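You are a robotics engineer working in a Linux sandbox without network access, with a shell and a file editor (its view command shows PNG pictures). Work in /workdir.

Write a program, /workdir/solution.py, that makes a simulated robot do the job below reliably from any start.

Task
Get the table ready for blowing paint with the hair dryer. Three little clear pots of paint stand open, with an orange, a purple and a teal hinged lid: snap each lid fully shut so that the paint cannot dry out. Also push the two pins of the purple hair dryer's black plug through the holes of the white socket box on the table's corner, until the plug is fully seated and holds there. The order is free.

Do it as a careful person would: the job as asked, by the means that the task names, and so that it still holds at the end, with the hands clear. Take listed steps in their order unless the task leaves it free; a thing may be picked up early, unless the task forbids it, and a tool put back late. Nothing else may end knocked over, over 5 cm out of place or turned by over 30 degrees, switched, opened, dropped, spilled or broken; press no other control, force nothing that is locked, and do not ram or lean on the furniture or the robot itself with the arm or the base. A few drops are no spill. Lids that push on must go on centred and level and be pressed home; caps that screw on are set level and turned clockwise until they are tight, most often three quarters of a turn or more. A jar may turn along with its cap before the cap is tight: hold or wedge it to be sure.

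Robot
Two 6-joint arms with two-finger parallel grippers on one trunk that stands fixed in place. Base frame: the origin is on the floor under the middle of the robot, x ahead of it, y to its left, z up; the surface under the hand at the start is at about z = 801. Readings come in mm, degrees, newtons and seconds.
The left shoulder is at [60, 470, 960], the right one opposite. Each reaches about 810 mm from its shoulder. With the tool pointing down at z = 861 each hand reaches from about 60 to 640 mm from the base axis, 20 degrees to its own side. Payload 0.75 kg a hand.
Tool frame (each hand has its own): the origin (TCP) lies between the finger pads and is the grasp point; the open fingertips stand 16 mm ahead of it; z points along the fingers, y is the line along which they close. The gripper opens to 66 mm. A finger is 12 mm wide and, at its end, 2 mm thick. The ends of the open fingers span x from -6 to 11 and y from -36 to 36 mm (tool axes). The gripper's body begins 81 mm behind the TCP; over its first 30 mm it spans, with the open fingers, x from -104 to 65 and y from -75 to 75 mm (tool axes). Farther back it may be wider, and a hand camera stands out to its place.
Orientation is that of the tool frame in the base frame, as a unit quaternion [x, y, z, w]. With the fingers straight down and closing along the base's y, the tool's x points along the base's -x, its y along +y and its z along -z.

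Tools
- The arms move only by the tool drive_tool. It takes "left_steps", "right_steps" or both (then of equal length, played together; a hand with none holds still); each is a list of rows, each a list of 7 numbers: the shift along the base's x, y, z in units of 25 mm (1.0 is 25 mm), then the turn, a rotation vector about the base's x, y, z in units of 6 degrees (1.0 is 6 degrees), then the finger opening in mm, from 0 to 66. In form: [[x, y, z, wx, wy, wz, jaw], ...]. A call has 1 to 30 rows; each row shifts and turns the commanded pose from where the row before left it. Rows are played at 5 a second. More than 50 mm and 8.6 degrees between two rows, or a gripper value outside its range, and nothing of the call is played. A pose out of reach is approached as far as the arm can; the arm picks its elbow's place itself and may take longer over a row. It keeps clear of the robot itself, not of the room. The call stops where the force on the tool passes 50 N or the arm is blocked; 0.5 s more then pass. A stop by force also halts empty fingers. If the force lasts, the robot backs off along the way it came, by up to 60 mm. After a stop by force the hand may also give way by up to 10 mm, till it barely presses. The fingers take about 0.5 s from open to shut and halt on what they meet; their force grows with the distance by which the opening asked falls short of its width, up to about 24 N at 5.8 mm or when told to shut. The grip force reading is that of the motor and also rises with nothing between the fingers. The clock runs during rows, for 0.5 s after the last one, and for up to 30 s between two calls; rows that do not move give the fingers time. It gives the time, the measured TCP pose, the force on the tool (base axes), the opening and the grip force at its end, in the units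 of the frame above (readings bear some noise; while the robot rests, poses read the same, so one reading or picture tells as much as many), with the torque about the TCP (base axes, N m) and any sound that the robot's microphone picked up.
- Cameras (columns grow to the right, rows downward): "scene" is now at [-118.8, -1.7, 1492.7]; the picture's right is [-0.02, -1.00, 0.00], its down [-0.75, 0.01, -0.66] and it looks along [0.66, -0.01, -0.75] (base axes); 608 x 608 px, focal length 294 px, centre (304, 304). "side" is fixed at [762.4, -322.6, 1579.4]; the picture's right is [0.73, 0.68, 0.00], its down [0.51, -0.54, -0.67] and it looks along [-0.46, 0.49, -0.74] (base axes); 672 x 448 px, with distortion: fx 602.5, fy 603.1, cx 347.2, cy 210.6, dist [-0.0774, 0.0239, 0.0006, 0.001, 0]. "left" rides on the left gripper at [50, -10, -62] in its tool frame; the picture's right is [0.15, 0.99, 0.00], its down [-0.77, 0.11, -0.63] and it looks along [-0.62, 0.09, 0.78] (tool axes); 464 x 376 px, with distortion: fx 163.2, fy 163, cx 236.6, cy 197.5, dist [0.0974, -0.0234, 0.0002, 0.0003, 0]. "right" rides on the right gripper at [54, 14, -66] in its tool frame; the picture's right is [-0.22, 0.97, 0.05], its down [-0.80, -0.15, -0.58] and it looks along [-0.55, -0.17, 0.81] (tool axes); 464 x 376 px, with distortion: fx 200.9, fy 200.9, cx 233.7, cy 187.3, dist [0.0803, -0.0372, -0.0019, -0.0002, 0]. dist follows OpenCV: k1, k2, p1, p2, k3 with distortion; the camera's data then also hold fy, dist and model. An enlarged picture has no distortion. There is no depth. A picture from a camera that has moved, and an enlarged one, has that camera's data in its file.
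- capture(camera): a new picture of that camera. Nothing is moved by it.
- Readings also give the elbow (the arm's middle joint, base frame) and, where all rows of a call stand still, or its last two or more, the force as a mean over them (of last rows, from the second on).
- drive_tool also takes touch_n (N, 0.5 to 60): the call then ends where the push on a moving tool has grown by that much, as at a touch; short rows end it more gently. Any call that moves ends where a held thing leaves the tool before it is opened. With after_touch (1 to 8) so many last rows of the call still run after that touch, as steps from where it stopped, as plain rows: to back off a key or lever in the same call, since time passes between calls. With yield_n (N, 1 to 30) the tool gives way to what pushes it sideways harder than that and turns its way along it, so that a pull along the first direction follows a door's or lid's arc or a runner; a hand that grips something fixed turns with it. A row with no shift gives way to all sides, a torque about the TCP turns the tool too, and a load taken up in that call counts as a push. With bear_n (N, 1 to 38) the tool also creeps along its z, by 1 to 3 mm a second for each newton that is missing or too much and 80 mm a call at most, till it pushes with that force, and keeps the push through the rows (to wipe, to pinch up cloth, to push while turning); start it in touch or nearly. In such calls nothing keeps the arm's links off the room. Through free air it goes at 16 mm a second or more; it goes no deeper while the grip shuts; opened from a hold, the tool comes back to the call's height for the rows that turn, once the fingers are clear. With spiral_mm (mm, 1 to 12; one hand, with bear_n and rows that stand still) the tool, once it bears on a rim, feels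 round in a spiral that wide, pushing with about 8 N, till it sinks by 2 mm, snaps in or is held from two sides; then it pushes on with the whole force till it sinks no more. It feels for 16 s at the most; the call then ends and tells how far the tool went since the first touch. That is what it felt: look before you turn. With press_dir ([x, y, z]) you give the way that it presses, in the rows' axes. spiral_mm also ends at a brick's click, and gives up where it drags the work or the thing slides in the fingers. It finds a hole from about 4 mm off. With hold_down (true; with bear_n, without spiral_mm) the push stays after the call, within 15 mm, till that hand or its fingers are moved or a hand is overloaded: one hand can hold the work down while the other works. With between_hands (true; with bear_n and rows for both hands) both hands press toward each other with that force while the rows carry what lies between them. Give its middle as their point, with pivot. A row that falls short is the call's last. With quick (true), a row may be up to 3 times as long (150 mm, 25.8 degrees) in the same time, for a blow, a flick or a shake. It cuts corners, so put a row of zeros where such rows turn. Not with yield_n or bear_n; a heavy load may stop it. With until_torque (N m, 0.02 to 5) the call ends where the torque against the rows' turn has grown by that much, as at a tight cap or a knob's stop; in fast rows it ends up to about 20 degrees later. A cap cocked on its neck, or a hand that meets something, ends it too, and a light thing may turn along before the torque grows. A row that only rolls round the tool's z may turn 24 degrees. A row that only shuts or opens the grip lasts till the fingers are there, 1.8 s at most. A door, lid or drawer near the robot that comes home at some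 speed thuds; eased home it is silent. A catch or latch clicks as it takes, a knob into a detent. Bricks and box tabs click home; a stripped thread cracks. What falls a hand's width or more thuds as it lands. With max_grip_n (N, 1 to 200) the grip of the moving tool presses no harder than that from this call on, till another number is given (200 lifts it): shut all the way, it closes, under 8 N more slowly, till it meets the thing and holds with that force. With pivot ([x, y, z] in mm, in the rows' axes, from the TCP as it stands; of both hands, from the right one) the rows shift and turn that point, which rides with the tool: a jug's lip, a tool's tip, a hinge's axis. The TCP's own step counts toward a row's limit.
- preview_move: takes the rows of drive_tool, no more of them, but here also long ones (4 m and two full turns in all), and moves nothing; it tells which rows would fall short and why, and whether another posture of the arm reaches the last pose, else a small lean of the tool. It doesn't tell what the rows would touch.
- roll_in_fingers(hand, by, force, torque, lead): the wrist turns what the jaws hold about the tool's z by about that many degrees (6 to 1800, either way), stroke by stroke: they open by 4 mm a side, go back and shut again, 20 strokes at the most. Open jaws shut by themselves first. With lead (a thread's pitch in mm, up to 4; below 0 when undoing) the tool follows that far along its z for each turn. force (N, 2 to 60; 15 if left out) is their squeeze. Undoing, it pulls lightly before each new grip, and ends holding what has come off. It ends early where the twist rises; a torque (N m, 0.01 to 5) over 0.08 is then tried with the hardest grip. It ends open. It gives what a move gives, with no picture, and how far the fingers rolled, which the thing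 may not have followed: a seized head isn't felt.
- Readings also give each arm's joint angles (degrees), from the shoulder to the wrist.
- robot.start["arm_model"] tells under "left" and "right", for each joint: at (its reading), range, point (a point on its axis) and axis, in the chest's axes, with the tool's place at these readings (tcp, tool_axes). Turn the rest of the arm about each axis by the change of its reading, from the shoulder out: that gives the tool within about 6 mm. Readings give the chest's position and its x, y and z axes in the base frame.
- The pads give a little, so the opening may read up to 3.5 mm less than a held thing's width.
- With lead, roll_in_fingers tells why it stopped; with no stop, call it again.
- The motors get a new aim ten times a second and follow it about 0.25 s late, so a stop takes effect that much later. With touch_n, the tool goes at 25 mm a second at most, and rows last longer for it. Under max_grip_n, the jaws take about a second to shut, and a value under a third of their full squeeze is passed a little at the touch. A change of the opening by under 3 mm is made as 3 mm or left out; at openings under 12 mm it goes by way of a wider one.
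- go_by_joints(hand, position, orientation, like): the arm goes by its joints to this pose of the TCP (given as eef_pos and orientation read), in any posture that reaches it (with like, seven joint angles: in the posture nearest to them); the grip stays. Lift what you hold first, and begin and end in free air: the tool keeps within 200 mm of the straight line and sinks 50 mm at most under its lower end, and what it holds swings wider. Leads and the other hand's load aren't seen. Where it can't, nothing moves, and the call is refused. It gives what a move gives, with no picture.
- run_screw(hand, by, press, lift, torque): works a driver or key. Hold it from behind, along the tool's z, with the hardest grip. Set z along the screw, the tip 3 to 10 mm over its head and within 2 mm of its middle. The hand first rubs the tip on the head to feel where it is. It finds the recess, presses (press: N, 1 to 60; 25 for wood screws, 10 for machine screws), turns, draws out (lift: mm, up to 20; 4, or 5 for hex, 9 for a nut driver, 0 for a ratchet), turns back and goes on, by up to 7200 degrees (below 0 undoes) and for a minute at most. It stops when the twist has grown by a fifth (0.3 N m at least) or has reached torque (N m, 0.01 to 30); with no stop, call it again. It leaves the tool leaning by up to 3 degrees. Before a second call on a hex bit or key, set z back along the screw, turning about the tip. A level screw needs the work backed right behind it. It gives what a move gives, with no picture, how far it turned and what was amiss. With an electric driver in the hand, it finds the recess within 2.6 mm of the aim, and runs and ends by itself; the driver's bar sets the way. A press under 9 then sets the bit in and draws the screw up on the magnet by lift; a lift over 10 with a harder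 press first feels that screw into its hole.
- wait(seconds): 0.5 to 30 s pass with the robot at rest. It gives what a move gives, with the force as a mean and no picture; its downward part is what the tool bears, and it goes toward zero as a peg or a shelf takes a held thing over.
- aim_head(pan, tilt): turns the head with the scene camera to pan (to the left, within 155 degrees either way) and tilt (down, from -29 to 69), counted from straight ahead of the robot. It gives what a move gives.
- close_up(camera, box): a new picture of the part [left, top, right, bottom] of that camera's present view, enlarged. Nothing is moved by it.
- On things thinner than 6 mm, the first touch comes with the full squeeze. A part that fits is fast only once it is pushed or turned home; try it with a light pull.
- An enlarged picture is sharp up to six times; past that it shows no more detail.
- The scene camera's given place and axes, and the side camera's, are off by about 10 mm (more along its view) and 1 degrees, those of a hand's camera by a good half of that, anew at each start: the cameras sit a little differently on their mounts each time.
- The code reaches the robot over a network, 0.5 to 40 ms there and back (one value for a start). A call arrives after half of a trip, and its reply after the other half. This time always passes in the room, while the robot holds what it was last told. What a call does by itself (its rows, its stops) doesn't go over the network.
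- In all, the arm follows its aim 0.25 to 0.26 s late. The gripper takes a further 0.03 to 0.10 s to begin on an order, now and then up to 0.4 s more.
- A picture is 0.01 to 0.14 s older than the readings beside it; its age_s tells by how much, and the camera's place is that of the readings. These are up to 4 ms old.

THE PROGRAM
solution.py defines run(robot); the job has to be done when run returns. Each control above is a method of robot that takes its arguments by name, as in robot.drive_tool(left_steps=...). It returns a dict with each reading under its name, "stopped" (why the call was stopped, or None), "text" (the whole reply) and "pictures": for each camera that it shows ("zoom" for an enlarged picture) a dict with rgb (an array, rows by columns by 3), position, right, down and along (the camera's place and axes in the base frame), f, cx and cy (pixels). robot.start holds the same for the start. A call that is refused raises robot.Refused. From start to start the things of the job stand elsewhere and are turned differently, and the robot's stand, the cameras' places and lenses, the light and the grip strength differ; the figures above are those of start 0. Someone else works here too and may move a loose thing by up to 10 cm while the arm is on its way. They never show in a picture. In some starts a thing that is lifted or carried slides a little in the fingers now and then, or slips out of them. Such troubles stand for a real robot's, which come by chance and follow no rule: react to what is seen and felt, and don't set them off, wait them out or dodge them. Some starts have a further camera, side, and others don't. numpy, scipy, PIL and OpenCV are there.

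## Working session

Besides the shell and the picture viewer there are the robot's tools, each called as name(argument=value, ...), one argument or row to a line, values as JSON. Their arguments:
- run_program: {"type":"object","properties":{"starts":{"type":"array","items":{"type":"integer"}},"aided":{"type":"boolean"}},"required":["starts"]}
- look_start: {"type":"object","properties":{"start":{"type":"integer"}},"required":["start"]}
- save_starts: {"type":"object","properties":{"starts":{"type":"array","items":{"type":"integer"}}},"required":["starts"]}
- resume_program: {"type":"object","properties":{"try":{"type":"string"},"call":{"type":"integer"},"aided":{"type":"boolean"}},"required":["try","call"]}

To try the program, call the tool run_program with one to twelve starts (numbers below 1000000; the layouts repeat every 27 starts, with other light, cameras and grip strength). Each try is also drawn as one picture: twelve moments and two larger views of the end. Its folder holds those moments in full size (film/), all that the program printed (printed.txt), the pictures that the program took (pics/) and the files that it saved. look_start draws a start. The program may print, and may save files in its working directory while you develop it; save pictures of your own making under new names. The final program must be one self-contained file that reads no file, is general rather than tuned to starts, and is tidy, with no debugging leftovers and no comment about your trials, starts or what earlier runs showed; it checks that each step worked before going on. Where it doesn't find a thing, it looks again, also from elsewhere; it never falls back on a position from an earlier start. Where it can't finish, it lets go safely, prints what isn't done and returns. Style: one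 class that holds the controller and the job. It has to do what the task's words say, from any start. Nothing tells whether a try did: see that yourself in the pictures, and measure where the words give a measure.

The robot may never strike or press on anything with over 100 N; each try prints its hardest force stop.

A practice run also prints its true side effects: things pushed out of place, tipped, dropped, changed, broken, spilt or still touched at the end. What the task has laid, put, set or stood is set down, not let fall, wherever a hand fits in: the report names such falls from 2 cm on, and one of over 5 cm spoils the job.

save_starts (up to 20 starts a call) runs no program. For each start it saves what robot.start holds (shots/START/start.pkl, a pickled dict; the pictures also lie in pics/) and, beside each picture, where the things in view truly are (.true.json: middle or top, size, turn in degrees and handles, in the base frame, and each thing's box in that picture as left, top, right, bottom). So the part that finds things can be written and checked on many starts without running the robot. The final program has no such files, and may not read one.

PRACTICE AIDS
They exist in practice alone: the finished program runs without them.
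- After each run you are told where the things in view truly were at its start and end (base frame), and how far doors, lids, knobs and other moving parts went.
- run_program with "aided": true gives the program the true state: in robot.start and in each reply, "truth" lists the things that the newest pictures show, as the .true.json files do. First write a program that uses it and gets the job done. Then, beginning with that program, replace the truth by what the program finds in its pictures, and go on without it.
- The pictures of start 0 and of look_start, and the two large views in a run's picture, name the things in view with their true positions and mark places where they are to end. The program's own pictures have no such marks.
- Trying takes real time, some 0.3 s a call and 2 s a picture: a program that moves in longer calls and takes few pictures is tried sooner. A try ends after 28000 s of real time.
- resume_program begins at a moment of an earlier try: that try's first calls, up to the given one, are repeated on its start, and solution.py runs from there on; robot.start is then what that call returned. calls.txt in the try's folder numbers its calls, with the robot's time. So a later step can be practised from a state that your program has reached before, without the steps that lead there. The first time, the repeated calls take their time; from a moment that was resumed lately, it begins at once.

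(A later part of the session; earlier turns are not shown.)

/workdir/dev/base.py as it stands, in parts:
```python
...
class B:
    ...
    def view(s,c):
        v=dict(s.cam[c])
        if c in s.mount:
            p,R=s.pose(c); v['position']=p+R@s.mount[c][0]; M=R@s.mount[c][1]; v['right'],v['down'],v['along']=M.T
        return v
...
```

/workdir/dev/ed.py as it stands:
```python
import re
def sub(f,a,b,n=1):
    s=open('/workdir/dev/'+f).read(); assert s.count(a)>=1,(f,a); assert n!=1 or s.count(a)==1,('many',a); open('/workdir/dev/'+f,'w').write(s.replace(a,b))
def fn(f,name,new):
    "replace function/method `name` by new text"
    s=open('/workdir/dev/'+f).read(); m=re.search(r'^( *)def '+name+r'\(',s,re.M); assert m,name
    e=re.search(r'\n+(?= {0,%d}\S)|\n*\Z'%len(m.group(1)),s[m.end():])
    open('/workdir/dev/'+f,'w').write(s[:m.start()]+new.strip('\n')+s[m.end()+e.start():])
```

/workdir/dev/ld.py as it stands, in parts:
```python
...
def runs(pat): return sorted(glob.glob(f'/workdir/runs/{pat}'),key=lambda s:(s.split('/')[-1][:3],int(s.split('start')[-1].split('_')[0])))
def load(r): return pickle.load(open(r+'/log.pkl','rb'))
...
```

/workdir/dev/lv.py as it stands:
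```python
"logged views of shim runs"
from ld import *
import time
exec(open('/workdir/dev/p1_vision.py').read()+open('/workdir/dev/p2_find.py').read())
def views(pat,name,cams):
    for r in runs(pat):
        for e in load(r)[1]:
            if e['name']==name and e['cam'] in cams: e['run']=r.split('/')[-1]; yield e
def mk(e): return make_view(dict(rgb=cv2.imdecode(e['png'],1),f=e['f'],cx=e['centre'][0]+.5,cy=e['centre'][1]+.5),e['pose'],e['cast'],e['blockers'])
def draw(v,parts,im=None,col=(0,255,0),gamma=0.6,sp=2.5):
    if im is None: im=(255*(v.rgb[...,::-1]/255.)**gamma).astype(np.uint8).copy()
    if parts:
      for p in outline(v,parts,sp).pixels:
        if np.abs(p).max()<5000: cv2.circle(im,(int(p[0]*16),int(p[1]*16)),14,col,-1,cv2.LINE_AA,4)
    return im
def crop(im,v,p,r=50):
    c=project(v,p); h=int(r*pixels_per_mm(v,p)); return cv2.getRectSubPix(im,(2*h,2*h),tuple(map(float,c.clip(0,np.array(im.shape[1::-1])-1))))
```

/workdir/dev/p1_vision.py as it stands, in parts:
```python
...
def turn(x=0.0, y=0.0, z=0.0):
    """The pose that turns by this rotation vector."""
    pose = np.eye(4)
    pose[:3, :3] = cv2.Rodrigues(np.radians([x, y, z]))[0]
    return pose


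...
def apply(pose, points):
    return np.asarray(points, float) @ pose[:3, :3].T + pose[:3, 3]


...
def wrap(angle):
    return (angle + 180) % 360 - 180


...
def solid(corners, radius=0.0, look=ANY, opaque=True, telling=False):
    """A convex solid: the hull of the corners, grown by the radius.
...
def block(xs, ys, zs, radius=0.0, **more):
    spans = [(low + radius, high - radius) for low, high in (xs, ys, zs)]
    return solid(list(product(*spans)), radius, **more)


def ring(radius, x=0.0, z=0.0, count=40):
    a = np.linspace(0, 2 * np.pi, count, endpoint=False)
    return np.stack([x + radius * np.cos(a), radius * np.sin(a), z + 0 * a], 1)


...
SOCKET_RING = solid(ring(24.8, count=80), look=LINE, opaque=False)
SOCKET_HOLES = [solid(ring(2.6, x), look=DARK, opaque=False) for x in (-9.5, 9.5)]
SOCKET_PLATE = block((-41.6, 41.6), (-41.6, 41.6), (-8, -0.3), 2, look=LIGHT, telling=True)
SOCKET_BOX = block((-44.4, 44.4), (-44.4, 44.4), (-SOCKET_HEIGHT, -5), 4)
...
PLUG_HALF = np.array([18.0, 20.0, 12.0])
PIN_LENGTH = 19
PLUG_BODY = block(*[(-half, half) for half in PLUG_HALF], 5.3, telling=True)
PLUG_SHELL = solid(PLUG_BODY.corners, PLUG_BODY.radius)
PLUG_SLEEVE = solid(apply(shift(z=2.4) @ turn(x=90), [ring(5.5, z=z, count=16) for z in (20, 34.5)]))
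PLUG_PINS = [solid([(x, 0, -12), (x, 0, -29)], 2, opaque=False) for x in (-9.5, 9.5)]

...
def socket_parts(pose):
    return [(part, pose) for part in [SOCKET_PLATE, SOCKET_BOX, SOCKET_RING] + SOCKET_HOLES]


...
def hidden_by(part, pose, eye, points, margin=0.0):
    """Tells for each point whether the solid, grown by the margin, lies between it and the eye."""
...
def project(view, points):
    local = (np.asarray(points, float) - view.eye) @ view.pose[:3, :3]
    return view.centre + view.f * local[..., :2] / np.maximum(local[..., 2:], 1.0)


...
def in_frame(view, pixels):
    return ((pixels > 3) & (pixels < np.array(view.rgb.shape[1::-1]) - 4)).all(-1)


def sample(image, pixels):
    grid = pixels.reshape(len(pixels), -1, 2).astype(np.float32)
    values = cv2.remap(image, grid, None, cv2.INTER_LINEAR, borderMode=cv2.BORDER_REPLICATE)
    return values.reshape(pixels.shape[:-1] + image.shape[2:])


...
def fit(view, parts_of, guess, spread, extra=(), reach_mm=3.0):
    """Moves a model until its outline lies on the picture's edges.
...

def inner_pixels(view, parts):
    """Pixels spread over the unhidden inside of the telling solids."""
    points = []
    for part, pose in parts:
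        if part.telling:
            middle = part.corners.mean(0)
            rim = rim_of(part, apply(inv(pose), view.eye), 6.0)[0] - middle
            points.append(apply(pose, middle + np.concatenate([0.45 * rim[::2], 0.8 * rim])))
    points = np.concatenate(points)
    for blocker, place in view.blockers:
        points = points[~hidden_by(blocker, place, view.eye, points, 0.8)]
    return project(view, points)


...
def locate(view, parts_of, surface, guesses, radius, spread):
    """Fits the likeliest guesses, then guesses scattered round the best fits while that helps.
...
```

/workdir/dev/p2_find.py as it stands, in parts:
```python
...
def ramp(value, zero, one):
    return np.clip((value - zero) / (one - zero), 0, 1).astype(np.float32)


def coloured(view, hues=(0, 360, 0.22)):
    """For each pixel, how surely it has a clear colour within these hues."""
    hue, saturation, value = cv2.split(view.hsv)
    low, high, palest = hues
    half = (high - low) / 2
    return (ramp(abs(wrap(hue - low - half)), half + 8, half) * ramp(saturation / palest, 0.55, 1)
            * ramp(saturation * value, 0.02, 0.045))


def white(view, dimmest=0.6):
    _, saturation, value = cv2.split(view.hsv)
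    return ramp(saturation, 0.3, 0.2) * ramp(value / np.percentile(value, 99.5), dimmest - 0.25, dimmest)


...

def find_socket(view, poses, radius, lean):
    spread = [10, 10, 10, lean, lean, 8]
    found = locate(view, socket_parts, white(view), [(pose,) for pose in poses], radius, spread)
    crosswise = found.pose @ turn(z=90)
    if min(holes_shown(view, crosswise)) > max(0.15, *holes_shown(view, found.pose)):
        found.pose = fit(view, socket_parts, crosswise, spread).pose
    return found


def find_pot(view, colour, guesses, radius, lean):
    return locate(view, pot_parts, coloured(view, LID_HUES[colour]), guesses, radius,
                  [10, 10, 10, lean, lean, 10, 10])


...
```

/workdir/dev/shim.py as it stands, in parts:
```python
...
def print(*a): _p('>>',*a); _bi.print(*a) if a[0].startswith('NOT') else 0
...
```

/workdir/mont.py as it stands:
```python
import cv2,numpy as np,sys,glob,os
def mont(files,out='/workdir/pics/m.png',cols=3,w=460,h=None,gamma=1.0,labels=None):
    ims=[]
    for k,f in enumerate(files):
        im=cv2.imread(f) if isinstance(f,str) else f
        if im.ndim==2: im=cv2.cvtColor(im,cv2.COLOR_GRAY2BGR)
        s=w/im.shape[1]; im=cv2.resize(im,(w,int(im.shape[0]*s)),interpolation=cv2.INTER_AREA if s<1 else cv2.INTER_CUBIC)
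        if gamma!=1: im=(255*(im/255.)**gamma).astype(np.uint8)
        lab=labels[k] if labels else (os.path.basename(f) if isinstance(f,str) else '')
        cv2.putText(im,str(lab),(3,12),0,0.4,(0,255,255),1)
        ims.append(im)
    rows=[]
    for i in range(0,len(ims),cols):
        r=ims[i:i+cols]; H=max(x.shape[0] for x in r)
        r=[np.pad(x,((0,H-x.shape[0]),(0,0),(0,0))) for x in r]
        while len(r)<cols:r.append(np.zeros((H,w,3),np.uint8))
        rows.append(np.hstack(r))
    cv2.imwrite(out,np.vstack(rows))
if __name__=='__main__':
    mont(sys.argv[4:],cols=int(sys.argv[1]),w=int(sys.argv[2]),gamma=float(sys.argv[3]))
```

View /workdir/pics/m.png

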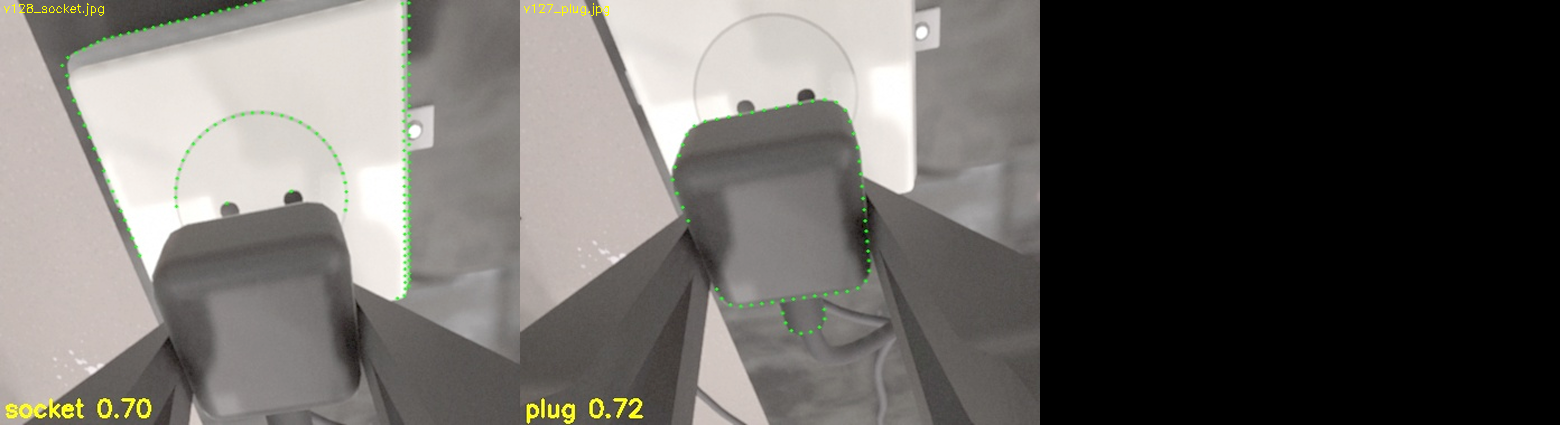

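```bash
cd /workdir/runs/018_start8; awk -F'[# ]' '$2>=128 && $2<=176' dbg.txt | grep -v held | cut -c1-130; python ../../mont.py 3 520 0.8 v133_plug.jpg v134_socket.jpg v142_socket.jpg
```

```text
#128 socket right 0.70 [ 395.8 -287.4  839. ] yaw 91.9 tilt 0.5 [] ERR [ 8.8 -3.4  3. ] [-0.  -0.5  3.9] 0 0.8s
#133 plug right 0.77 [ 394.  -287.9  877.6] yaw 91.1 tilt 2.9 [] ERR [ 8.  -3.9 -0.9] [-0.1  2.9  3.1] 1 0.3s
#134 socket right 0.65 [ 399.7 -287.3  838.2] yaw 91.8 tilt 1.0 [] ERR [12.7 -3.3  2.2] [ 0.2 -1.   3.8] 0 0.8s
#139    insert_plug push 0.0 miss [1.7 0.3 8.2] F [ 3.   2.1 18.7] lean 5 depth 2.9 
#140    insert_plug push 0.0 miss [-0.5 -0.6 -1.3] F [-1.4 -1.5 -9.3] lean 5 depth -9.8 
#141 plug right 0.77 [ 399.5 -288.4  874.2] yaw 91.3 tilt 3.2 [] ERR [ 6.5 -4.4 -5.3] [ 0.5 -3.1  3.3] 4 0.3s
#142 socket right 0.65 [ 393.  -288.9  833. ] yaw 90.9 tilt 1.0 [] ERR [ 6.  -4.9 -3. ] [-0.8 -0.6  2.9] 0 0.8s
#147 plug right 0.75 [ 393.  -288.5  875.7] yaw 89.6 tilt 0.4 [] ERR [ 6.  -4.5 -2.8] [-0.3 -0.3  1.6] 1 0.7s
#148 socket right 0.67 [ 398.9 -287.3  835.9] yaw 90.1 tilt 1.5 [] ERR [11.9 -3.3 -0.1] [-0.4 -1.5  2.1] 0 0.8s
#151    insert_plug push 0.0 miss [1.8 1.7 7.7] F [ 2.1  2.3 17.5] lean 4 depth 3.4 
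#152    insert_plug push 0.0 miss [-1.3 -0.5 -2. ] F [ -1.5  -1.7 -10.1] lean 3 depth -8.6 
#153 plug right 0.76 [ 398.2 -286.3  872. ] yaw 90.1 tilt 0.9 [] ERR [ 5.2 -4.3 -6.5] [-0.1 -0.9  2.1] 3 0.3s
#154 socket right 0.63 [ 392.4 -288.2  831.8] yaw 90.0 tilt 0.6 [] ERR [ 5.4 -4.2 -4.2] [-0.6 -0.2  2. ] 0 0.8s
#157 plug right 0.73 [ 391.4 -287.7  873.7] yaw 89.7 tilt 1.2 [] ERR [ 5.4 -3.7 -4.8] [-0.7  1.   1.7] 2 0.7s
#158 socket right 0.65 [ 398.4 -286.8  834.2] yaw 90.0 tilt 2.2 [] ERR [11.4 -2.8 -1.8] [-0.8 -2.1  2. ] 0 0.8s
#163    insert_plug push 0.0 miss [3.4 0.6 7.7] F [ 4.4  3.4 19.8] lean 6 depth 3.4 
#164    insert_plug push 0.0 miss [ 1.2 -1.8 -0. ] F [-0.8  0.2 -9.9] lean 7 depth -10.5 
#165 plug right 0.73 [ 401.5 -288.   873.4] yaw 90.3 tilt 4.1 [] ERR [ 4.5 -4.  -7.1] [ 0.  -4.1  2.3] 6 0.7s
#166 socket right 0.69 [ 391.4 -287.9  829.7] yaw 90.4 tilt 2.3 [] ERR [ 4.4 -3.9 -6.3] [-1.  -2.1  2.4] 0 0.9s
#169 plug right 0.76 [ 390.4 -285.6  871.3] yaw 88.6 tilt 1.5 [] ERR [ 5.4 -2.6 -6.2] [-1.2 -0.9  0.6] 4 0.3s
#170 socket right 0.64 [ 391.7 -286.4  832.3] yaw 88.7 tilt 0.4 [] ERR [ 4.7 -2.4 -3.7] [-0.1  0.4  0.7] 0 0.8s
#175    insert_plug push 0.0 miss [ 2.5 -0.7  6.6] F [-4.1 -2.4 22.5] lean 3 depth 4.4 
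#176    insert_plug push 0.0 miss [ 1.5  0.  -2.1] F [ -2.5  -0.8 -10.7] lean 3 depth -7.6 
#176 >> Trouble in seating the plug: the pins did not find the holes.
```

View /workdir/pics/m.png

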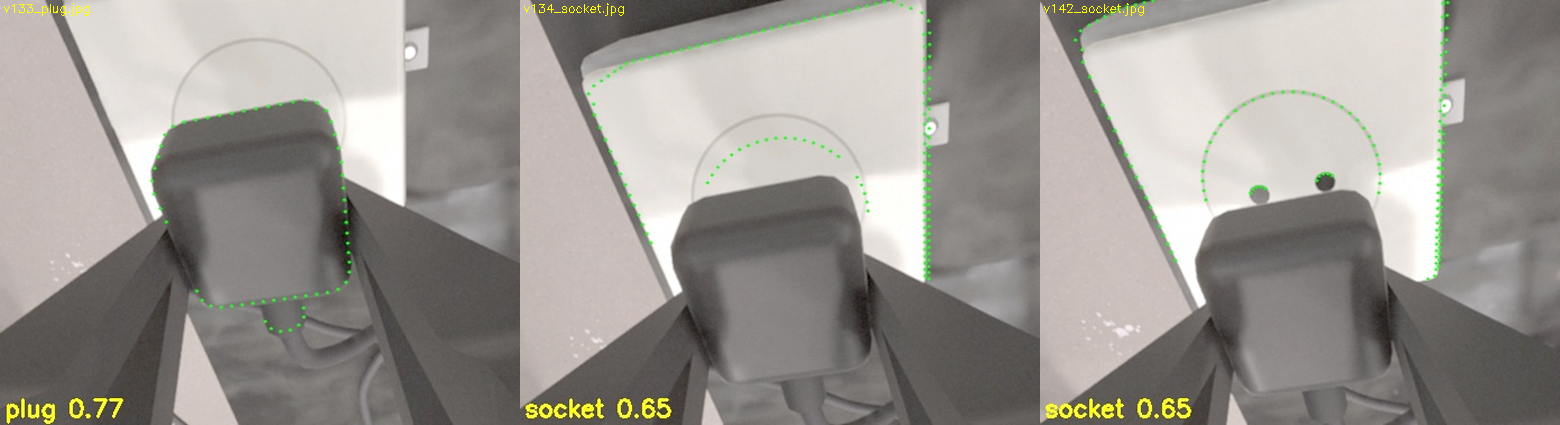

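```bash
cd /workdir/dev && cat ld.py | head -20; nproc; cat > b8.py <<'E'
from lv import *
import multiprocessing as mp
np.set_printoptions(precision=1,suppress=True,linewidth=200)
cv2.setNumThreads(1)
jobs=[]
for r in runs('01[2-8]*'):
    V=load(r)[1]
    for a,b in zip(V,V[1:]):
        if a['name']=='plug' and b['name']=='socket' and b['call']==a['call']+1 and b['cam']=='right' and 'png' in b: b['run']=r.split('/')[-1]; jobs.append((a,b))
VAR={'now':[SOCKET_PLATE,SOCKET_BOX,SOCKET_RING],'ring2':[SOCKET_PLATE,SOCKET_BOX]+[SOCKET_RING]*2,'ring3':[SOCKET_PLATE,SOCKET_BOX]+[SOCKET_RING]*3,'nobox':[SOCKET_PLATE,SOCKET_RING],'nobox2':[SOCKET_PLATE]+[SOCKET_RING]*2}
def f(ab):
    a,b=ab; v=mk(b); o=[]
    for k,P in VAR.items():
        parts=lambda pose:[(p,pose) for p in P+SOCKET_HOLES]
        r=locate(v,parts,white(v),[(p,) for p in b['a'][0]],8,[10,10,10,3,3,8])
        e=(r.pose-b['T'][0])[:3,3]-(a['r']['pose']-a['T'][0])[:3,3]
        o.append([r.score,*e])
    return o
R=np.array(mp.Pool(8).map(f,jobs)); print(len(R))
for i,k in enumerate(VAR):
    e=R[:,i,1:]; m=np.median(e,0); d=norm((e-m)[:,:2],axis=1)
    print(k,'score min %.2f med %.2f'%(R[:,i,0].min(),np.median(R[:,i,0])),'med',m,'sd',e.std(0),'bad',[(jobs[j][1]['run'],jobs[j][1]['call'],round(d[j],1)) for j in np.nonzero(d>2.3)[0]])
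E
time python b8.py
```

```text
import sys,pickle,glob; sys.path[:0]=['/workdir','/workdir/dev']
import numpy as np, cv2
from mont import mont
np.set_printoptions(precision=2,suppress=True,linewidth=200)
def runs(pat): return sorted(glob.glob(f'/workdir/runs/{pat}'),key=lambda s:(s.split('/')[-1][:3],int(s.split('start')[-1].split('_')[0])))
def load(r): return pickle.load(open(r+'/log.pkl','rb'))
def bgr(e): return e['pic']['rgb'][...,::-1].copy()
if __name__=='__main__':
    pat,tags,cols,w,g=sys.argv[1:6]; ims=[];lab=[]
    for r in runs(pat):
        for i,e in enumerate(load(r)):
            if e['tag'] in tags.split(','): ims.append(bgr(e)); lab.append(r.split('start')[-1]+' '+str(i))
    mont(ims,cols=int(cols),w=int(w),gamma=float(g),labels=lab)
2
52
now score min 0.45 med 0.71 med [-0.7  0.4  2.8] sd [1.7 0.7 0.9] bad [('018_start8', 134, np.float64(5.4)), ('018_start8', 148, np.float64(6.7)), ('018_start8', 158, np.float64(6.8)), ('018_start17', 124, np.float64(3.9)), ('018_start17', 130, np.float64(3.5))]
ring2 score min 0.46 med 0.75 med [-0.7  0.3  2.5] sd [0.9 0.6 0.9] bad [('018_start17', 124, np.float64(3.8)), ('018_start17', 130, np.float64(3.4))]
ring3 score min 0.47 med 0.77 med [-0.7  0.3  2.5] sd [0.9 0.6 0.8] bad [('018_start17', 124, np.float64(3.8)), ('018_start17', 130, np.float64(3.4))]
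nobox score min 0.48 med 0.84 med [-1.   0.3  3.7] sd [1.  0.6 0.9] bad [('018_start17', 124, np.float64(4.3)), ('018_start17', 130, np.float64(4.0))]
nobox2 score min 0.48 med 0.85 med [-1.   0.3  3.5] sd [1.  0.6 0.9] bad [('018_start17', 124, np.float64(4.2)), ('018_start17', 130, np.float64(4.0))]
real	1m7.159s
user	2m7.267s
sys	0m0.910s
```

```bash
cd /workdir/dev && python - <<'E'
from ed import *
sub('p1_vision.py','''    return [(part, pose) for part in [SOCKET_PLATE, SOCKET_BOX, SOCKET_RING] + SOCKET_HOLES]''','''    """The ring counts twice: the plate's and the box's edges are easily taken for each other."""
    return [(part, pose) for part in [SOCKET_PLATE, SOCKET_BOX] + 2 * [SOCKET_RING] + SOCKET_HOLES]''')
E
sed -n 70,100p p1_vision.py; cat > b9.py <<'E'
from lv import *
import multiprocessing as mp
np.set_printoptions(precision=1,suppress=True,linewidth=200)
cv2.setNumThreads(1)
jobs=[]
for r in runs('01[58]*'):
    V=load(r)[1]; n=m=0
    for a,b in zip(V,V[1:]):
        if b['call']==a['call']+1 and a['cam']==b['cam']=='right':
            a['run']=b['run']=r.split('/')[-1]
            if a['name']=='plug' and b['name']=='socket' and n<2: jobs.append((a,b,0)); n+=1
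            if b['name']=='plug' and a['name']=='socket' and m<1: jobs.append((b,a,1)); m+=1
VAR=[(0,0,0,5.3),(.5,.5,.5,5.3),(.5,.5,0,5.3),(.5,.5,0,4.5),(.5,.5,.5,4.5),(.7,.7,.3,4.5),(0,0,0,6.5)]
def f(ab):
    a,b,_=ab; v=mk(a); o=[]
    s=find_socket(mk(b),b['a'][0],8,3)
    for *ins,rad in VAR:
        B=block(*[(-h,h) for h in PLUG_HALF-ins],rad,telling=True)
        parts=lambda pose:[(p,pose) for p in [B,PLUG_SLEEVE]+PLUG_PINS]
        r=fit(v,parts,a['r']['pose'],[8,8,8,5,5,10]); r=fit(v,parts,r.pose,[8,8,8,5,5,10])
        e=(s.pose-b['T'][0])[:3,3]-(r.pose-a['T'][0])[:3,3]
        o.append([r.score,*e])
    return o
R=np.array(mp.Pool(2).map(f,jobs)); K=np.array([2 if j[0]['run']=='018_start17' and not j[2] else j[2] for j in jobs])
for i,k in enumerate(VAR):
    print(k,*['| %.3f %s sd%s'%(R[K==c,i,0].mean(),R[K==c,i,1:].mean(0),R[K==c,i,1:].std(0)) for c in (0,1,2)])
E
time python b9.py
```

```text
def levelled(pose):
    return shift(*pose[:3, 3]) @ turn(z=heading(pose[:3, 0]))


def wrap(angle):
    return (angle + 180) % 360 - 180


# ---------------------------------------------------------------- shapes

# How a solid stands out from what is round it: in any way, darker, lighter, or by a dark line.
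ANY, DARK, LIGHT, LINE = range(4)


def solid(corners, radius=0.0, look=ANY, opaque=True, telling=False):
    """A convex solid: the hull of the corners, grown by the radius.

    A telling solid is one by whose surface the thing is known.
    """
    corners = np.array(corners, float).reshape(-1, 3)
    faces = np.unique(ConvexHull(corners).equations.round(5), axis=0) if opaque else None
    return SimpleNamespace(corners=corners, radius=radius, look=look, faces=faces, telling=telling)


def block(xs, ys, zs, radius=0.0, **more):
    spans = [(low + radius, high - radius) for low, high in (xs, ys, zs)]
    return solid(list(product(*spans)), radius, **more)


def ring(radius, x=0.0, z=0.0, count=40):
    a = np.linspace(0, 2 * np.pi, count, endpoint=False)
(0, 0, 0, 5.3) | 0.737 [-0.6  0.3  2.7] sd[0.7 0.5 0.9] | 0.888 [-1.   0.2  4.1] sd[0.7 0.8 1.2] | 0.733 [ 2.6 -1.4  1.7] sd[0.3 0.3 0.3]
(0.5, 0.5, 0.5, 5.3) | 0.743 [ 0.7 -0.2  0.1] sd[0.5 0.6 0.7] | 0.863 [ 0.4 -0.2  0.1] sd[0.7 0.8 1. ] | 0.630 [ 0.4 -0.7 -0.3] sd[0.3 0.2 0.3]
(0.5, 0.5, 0, 5.3) | 0.708 [ 0.5 -0.1  0.7] sd[0.6 0.6 0.8] | 0.851 [ 0.2 -0.1  1. ] sd[0.7 0.8 1.1] | 0.657 [ 1.5 -1.4  0.9] sd[0.1 0.1 0. ]
(0.5, 0.5, 0, 4.5) | 0.676 [-0.   0.1  1.8] sd[0.7 0.6 0.9] | 0.801 [-0.3 -0.   2.6] sd[0.7 0.8 1.1] | 0.689 [ 2.7 -1.9  2. ] sd[0.2 0.2 0.3]
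(0.5, 0.5, 0.5, 4.5) | 0.709 [ 0.2 -0.   1.2] sd[0.6 0.6 0.8] | 0.826 [-0.1 -0.1  1.7] sd[0.7 0.8 1.1] | 0.662 [ 2.1 -1.5  1.3] sd[0.2 0.1 0.2]
(0.7, 0.7, 0.3, 4.5) | 0.679 [ 0.5 -0.1  0.6] sd[0.6 0.6 0.8] | 0.795 [ 0.3 -0.2  0.8] sd[0.7 0.8 1. ] | 0.611 [ 1.5 -1.4  0.8] sd[0.1 0.  0.1]
(0, 0, 0, 6.5) | 0.764 [0.2 0.  0.9] sd[0.5 0.6 0.8] | 0.855 [-0.2 -0.1  1.7] sd[0.7 0.8 1.1] | 0.678 [ 0.9 -0.9  0. ] sd[0.4 0.2 0.4]
real	0m18.866s
user	0m35.320s
sys	0m0.297s
```

```bash
cd /workdir && python - <<'E'
import pickle,glob,numpy as np
from scipy.spatial.transform import Rotation as R
for f in sorted(glob.glob('shots/*/start.pkl'),key=lambda s:int(s.split('/')[1])):
    s=pickle.load(open(f,'rb')); o=[]
    for h in ('left','right'):
        p=s['pictures'][h]; r=R.from_quat(s[h+'_orientation']).inv(); a=r.apply(p['along']); e=r.apply(np.array(p['position'])-s[h+'_eef_pos'])
        t=np.degrees(np.arctan2(-a[0],a[2])); o.append('%s f%3.0f axis %2.0f top %3.0f side %3.0f'%(e.round().astype(int),p['f'],t,t-np.degrees(np.arctan(p['cy']/p['f'])),np.degrees(np.arcsin(a[1]))))
    print(f.split('/')[1],*o,'side' in s['pictures'],round(s['pictures']['scene']['f']),sep=' | ')
E
```

```text
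0 | [ 50 -10 -63] f163 axis 38 top -12 side   5 | [ 54  14 -66] f201 axis 34 top  -9 side -10 | True | 294
1 | [ 50 -18 -68] f193 axis 40 top  -4 side   7 | [ 50  10 -66] f184 axis 32 top -15 side  -5 | True | 230
2 | [ 49 -17 -65] f170 axis 40 top  -8 side   9 | [ 50  14 -63] f185 axis 34 top -12 side  -9 | True | 246
3 | [ 49 -18 -66] f165 axis 34 top -15 side  10 | [ 48  11 -63] f165 axis 31 top -18 side  -6 | True | 250
4 | [ 50 -19 -66] f153 axis 32 top -18 side  10 | [ 50  15 -65] f182 axis 38 top  -9 side  -6 | True | 300
5 | [ 54 -10 -63] f169 axis 37 top -12 side  11 | [ 47   7 -63] f154 axis 38 top -12 side -12 | True | 254
6 | [ 47 -12 -65] f174 axis 36 top -12 side   6 | [ 49  14 -67] f173 axis 33 top -13 side  -9 | True | 250
7 | [ 52  -9 -63] f167 axis 30 top -19 side  11 | [ 52  12 -67] f193 axis 34 top -10 side -11 | True | 286
8 | [ 57 -13 -69] f179 axis 32 top -15 side   7 | [ 55   8 -64] f184 axis 39 top  -7 side  -6 | True | 230
9 | [ 54 -20 -65] f166 axis 33 top -17 side  10 | [ 53   8 -66] f193 axis 33 top -11 side -12 | True | 232
10 | [ 52  -8 -68] f195 axis 30 top -13 side  11 | [ 48  10 -63] f178 axis 40 top  -5 side -10 | True | 295
11 | [ 48 -12 -67] f162 axis 34 top -16 side  10 | [ 43  15 -62] f194 axis 35 top  -8 side  -8 | True | 235
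12 | [ 53  -8 -64] f226 axis 34 top  -5 side   7 | [ 54  12 -64] f159 axis 35 top -16 side  -9 | True | 246
13 | [ 49 -16 -65] f179 axis 40 top  -6 side   8 | [ 54  17 -66] f177 axis 38 top  -7 side  -6 | True | 254
14 | [ 50 -12 -65] f182 axis 39 top  -7 side   8 | [ 55   7 -67] f208 axis 38 top  -5 side -13 | True | 312
15 | [ 49  -7 -65] f170 axis 38 top -11 side   8 | [ 46   8 -63] f182 axis 34 top -12 side -12 | True | 276
16 | [ 50 -14 -67] f166 axis 31 top -17 side   9 | [ 48  15 -59] f170 axis 32 top -15 side -12 | True | 237
17 | [ 50 -11 -63] f178 axis 34 top -13 side  10 | [ 50  20 -64] f168 axis 39 top  -8 side -12 | True | 234
18 | [ 57 -10 -68] f164 axis 38 top -11 side  13 | [ 55  14 -67] f200 axis 40 top  -4 side  -6 | True | 299
20 | [ 55 -13 -64] f190 axis 36 top -10 side  10 | [ 45  18 -66] f186 axis 36 top  -9 side  -7 | True | 261
21 | [ 53 -10 -64] f182 axis 37 top  -9 side   6 | [ 47  11 -65] f208 axis 35 top  -7 side -10 | True | 251
22 | [ 52 -13 -64] f200 axis 32 top -12 side   7 | [ 55  12 -64] f189 axis 32 top -14 side  -5 | True | 274
23 | [ 46 -16 -63] f178 axis 33 top -14 side   8 | [ 47  12 -64] f197 axis 39 top  -3 side  -6 | True | 242
24 | [ 51 -20 -63] f165 axis 36 top -13 side  11 | [ 47  17 -63] f185 axis 32 top -13 side -11 | True | 252
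25 | [ 53  -9 -63] f179 axis 35 top -13 side   5 | [ 50  20 -65] f210 axis 35 top  -8 side -12 | True | 234
26 | [ 57 -15 -68] f169 axis 31 top -17 side   9 | [ 52  12 -64] f172 axis 37 top -11 side  -6 | True | 272
27 | [ 51 -12 -67] f179 axis 39 top  -8 side   9 | [ 42  19 -64] f178 axis 40 top  -6 side  -6 | True | 316
28 | [ 55 -14 -64] f160 axis 31 top -19 side  12 | [ 47  15 -66] f181 axis 31 top -15 side  -9 | True | 286
31 | [ 54 -12 -66] f174 axis 30 top -16 side  11 | [ 51  10 -68] f170 axis 41 top  -6 side  -7 | True | 250
54 | [ 51 -13 -64] f167 axis 31 top -17 side   8 | [ 46  10 -64] f159 axis 33 top -18 side  -6 | True | 246
55 | [ 50 -10 -64] f215 axis 35 top  -6 side   5 | [ 45  17 -62] f192 axis 34 top  -9 side  -5 | True | 302
58 | [ 53 -13 -67] f165 axis 40 top -10 side  11 | [ 48   7 -60] f177 axis 36 top -11 side -12 | True | 264
81 | [ 50 -20 -66] f170 axis 35 top -14 side   8 | [ 43  17 -64] f186 axis 38 top  -7 side -11 | True | 240
1003 | [ 49 -14 -66] f171 axis 38 top -10 side  10 | [ 51  19 -65] f223 axis 32 top  -9 side  -9 | True | 266
5004 | [ 45 -13 -62] f186 axis 37 top  -8 side   9 | [ 48  16 -67] f176 axis 33 top -15 side -11 | True | 274
20005 | [ 49 -10 -63] f157 axis 37 top -14 side  13 | [ 46  14 -65] f192 axis 37 top  -7 side  -7 | True | 280
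300006 | [ 54 -20 -65] f191 axis 37 top  -9 side  12 | [ 52  16 -67] f192 axis 31 top -12 side  -8 | True | 296
999007 | [ 44 -12 -62] f169 axis 37 top -11 side  11 | [ 49  12 -68] f189 axis 37 top  -9 side -10 | True | 294
```

```bash
cd /workdir/dev && python - <<'E'
from ed import *
sub('p1_vision.py','PLUG_BODY = block(*[(-half, half) for half in PLUG_HALF], 5.3, telling=True)','PLUG_BODY = block(*[(-half, half) for half in PLUG_HALF - 0.3], 5.9, telling=True)')
sub('p1_vision.py','PLUG_PINS = [','''PLUG_CORD = solid(apply(turn(x=90), [ring(8, z=20, count=8), ring(22, z=85, count=8)]))
PLUG_PINS = [''')
fn('p2_find.py','coloured','''def coloured(view, hues=(0, 360, 0.22)):
    """For each pixel, how surely it has a clear colour within these hues; glare may bleach it."""
    hue, saturation, value = cv2.split(view.hsv)
    low, high, palest = hues
    half = (high - low) / 2
    glare = ramp(view.rgb.max(-1), 215, 250)
    return (ramp(abs(wrap(hue - low - half)) - 12 * glare, half + 8, half)
            * ramp(saturation / palest + 0.8 * glare, 0.55, 1) * ramp(saturation * value, 0.02, 0.045))
''')
sub('p2_find.py','def find_socket(','''def cord_area(view, socket):
    """How many mm^2 of the plate, where the plug is to sit and beside it, something dark covers."""
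    grid = np.array([(x, y, 0) for x, y in product(range(-28, 29, 2), range(-20, 21, 2))
                     if np.hypot(abs(x) - 9.5, y) > 5])
    pixels = shown_pixels(view, apply(socket, grid), 3.0)
    grey = sample(view.soft, pixels).mean(-1)[in_frame(view, pixels)] if len(pixels) else []
    return 4 * (grey < np.percentile(grey, 70) - 0.7).sum() if len(grey) else 0


def find_socket(''')
sub('p1_vision.py','''    points = np.concatenate(points)
    for blocker, place in view.blockers:
        points = points[~hidden_by(blocker, place, view.eye, points, 0.8)]
    return project(view, points)
''','''    return shown_pixels(view, np.concatenate(points), 0.8)
''')
sub('p1_vision.py','def inner_pixels(','''def shown_pixels(view, points, margin):
    """The pixels of those points that nothing hides."""
    for blocker, place in view.blockers:
        points = points[~hidden_by(blocker, place, view.eye, points, margin)]
    return project(view, points)


def inner_pixels(''')
E
cat > b10.py <<'E'
from lv import *
np.set_printoptions(precision=1,suppress=True,linewidth=200)
for r in runs('01[2-8]*'):
    V=load(r)[1]; o=[]
    for a,b in zip(V,V[1:]):
        if a['name']=='plug' and b['name']=='socket' and b['call']==a['call']+1 and b['cam']=='right' and 'png' in b:
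            v=mk(b); v.blockers.append((PLUG_CORD,a['r']['pose'])); S=b['r']['pose']
            grid = np.array([(x, y, 0) for x, y in product(range(-28, 29, 2), range(-20, 21, 2)) if np.hypot(abs(x) - 9.5, y) > 5])
            px=shown_pixels(v,apply(S,grid),3.); g=sample(v.soft,px).mean(-1); g=np.sort(np.percentile(g,70)-g)
            o.append('%d(n%d d%.2f)'%(cord_area(v,S),len(g),g[-6]))
    if o: print(r.split('/')[-1],*o[:2],end=' ; ')
print()
for pat,calls in (('018_start15',(48,56,57,58,59,60,61,76)),('018_start18',(70,82))):
  for e in views(pat,'pot',('left','scene')):
    if e['call'] in calls:
        v=mk(e); c,G,rad,lean=e['a']; r=find_pot(v,c,G,rad,lean); print(e['call'],e['cam'],c,len(G),'%.2f -> %.2f'%(e['r']['score'],r.score),(r.pose-e['T'][0])[:3,3],r.extra,e['T'][1])
E
python b10.py; cd ..; python mont.py 2 520 0.8 runs/018_start18/v070_purple.jpg runs/018_start18/v082_purple.jpg
```

```text
012_start1 0(n183 d0.15) 0(n161 d0.13) ; 012_start2 0(n64 d0.13) 0(n62 d0.10) ; 012_start4 0(n61 d0.14) 0(n32 d0.12) ; 012_start5 0(n108 d0.24) 0(n222 d0.18) ; 012_start7 0(n110 d0.13) 0(n15 d0.03) ; 012_start8 0(n241 d0.17) 0(n134 d0.12) ; 015_start1 0(n259 d0.18) 0(n154 d0.14) ; Traceback (most recent call last):
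  File "/workdir/dev/b10.py", line 10, in <module>
    o.append('%d(n%d d%.2f)'%(cord_area(v,S),len(g),g[-6]))
                                                    ~^^^^
IndexError: index -6 is out of bounds for axis 0 with size 1
```

View /workdir/pics/m.png

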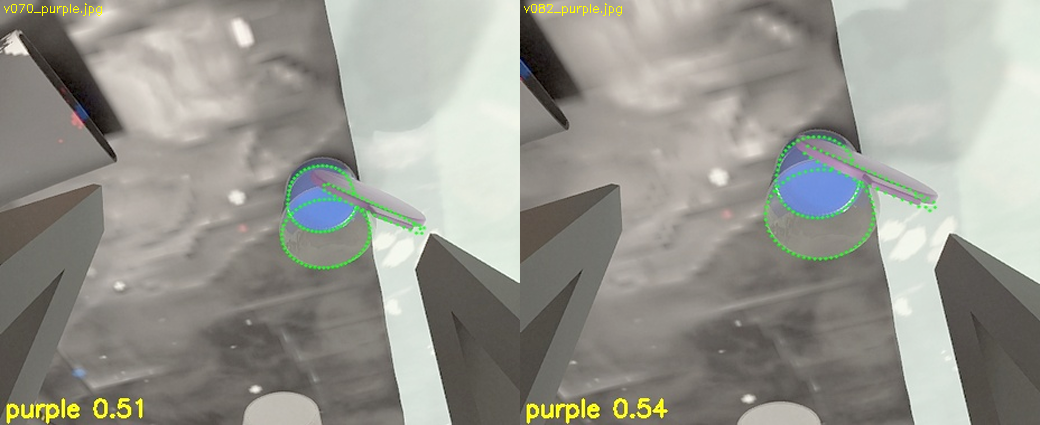

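```bash
cd /workdir/dev && sed -i 's/range(-28, 29, 2)/range(-32, 33, 2)/' b10.py p2_find.py && sed -i 's/g\[-6\]/g[-6:][0]/' b10.py && python b10.py
```

```text
012_start1 0(n232 d0.18) 0(n204 d0.15) ; 012_start2 0(n86 d0.15) 0(n83 d0.12) ; 012_start4 0(n77 d0.15) 0(n51 d0.13) ; 012_start5 0(n153 d0.33) 0(n274 d0.19) ; 012_start7 0(n147 d0.16) 0(n38 d0.09) ; 012_start8 0(n296 d0.20) 0(n180 d0.15) ; 015_start1 0(n315 d0.22) 0(n200 d0.17) ; 015_start2 0(n15 d0.01) 0(n16 d0.01) ; 015_start3 0(n61 d0.09) 0(n55 d0.07) ; 015_start6 0(n50 d0.09) 0(n57 d0.11) ; 015_start7 0(n194 d0.19) 0(n102 d0.15) ; 015_start9 0(n252 d0.23) 0(n145 d0.13) ; 015_start10 0(n41 d0.11) 0(n43 d0.16) ; 018_start0 0(n246 d0.22) 0(n205 d0.18) ; 018_start8 0(n261 d0.18) 0(n51 d0.32) ; 018_start11 0(n69 d0.26) 0(n52 d0.22) ; 018_start12 0(n181 d0.15) 0(n92 d0.14) ; 018_start13 0(n128 d0.13) 0(n131 d0.11) ; 018_start15 0(n79 d0.11) 0(n66 d0.09) ; 018_start16 0(n260 d0.19) 0(n245 d0.17) ; 018_start17 116(n220 d1.17) 120(n178 d1.37) ; 018_start18 0(n237 d0.20) 0(n89 d0.17) ; 
48 left orange 90 0.38 -> 0.73 [-2.3  2.  -0.6] [14.7] 13.7
56 scene orange 15 0.35 -> 0.31 [-245.6 -141.8   11.1] [17.7] 13.7
57 scene orange 15 0.09 -> 0.08 [ 280.6 -136.    14. ] [0.7] 13.7
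58 scene orange 15 0.37 -> 0.31 [-234.1 -166.1    3.7] [1.7] 13.7
59 scene orange 15 0.11 -> 0.19 [-221.6 -291.9  -14.7] [-2.2] 13.7
60 scene orange 15 0.17 -> 0.33 [332.  -74.6  15.6] [-5.4] 13.7
61 scene teal 15 0.78 -> 0.78 [-5.5 16.2  7.3] [-0.3] -0.0
76 left orange 90 0.42 -> 0.77 [-3.2  1.9 -0.4] [14.3] 13.7
70 left purple 15 0.51 -> 0.54 [-5.7 11.1  8.2] [106.4] 105.1
82 left purple 15 0.54 -> 0.65 [ 4.6 10.1 -5.7] [112.6] 105.1
```

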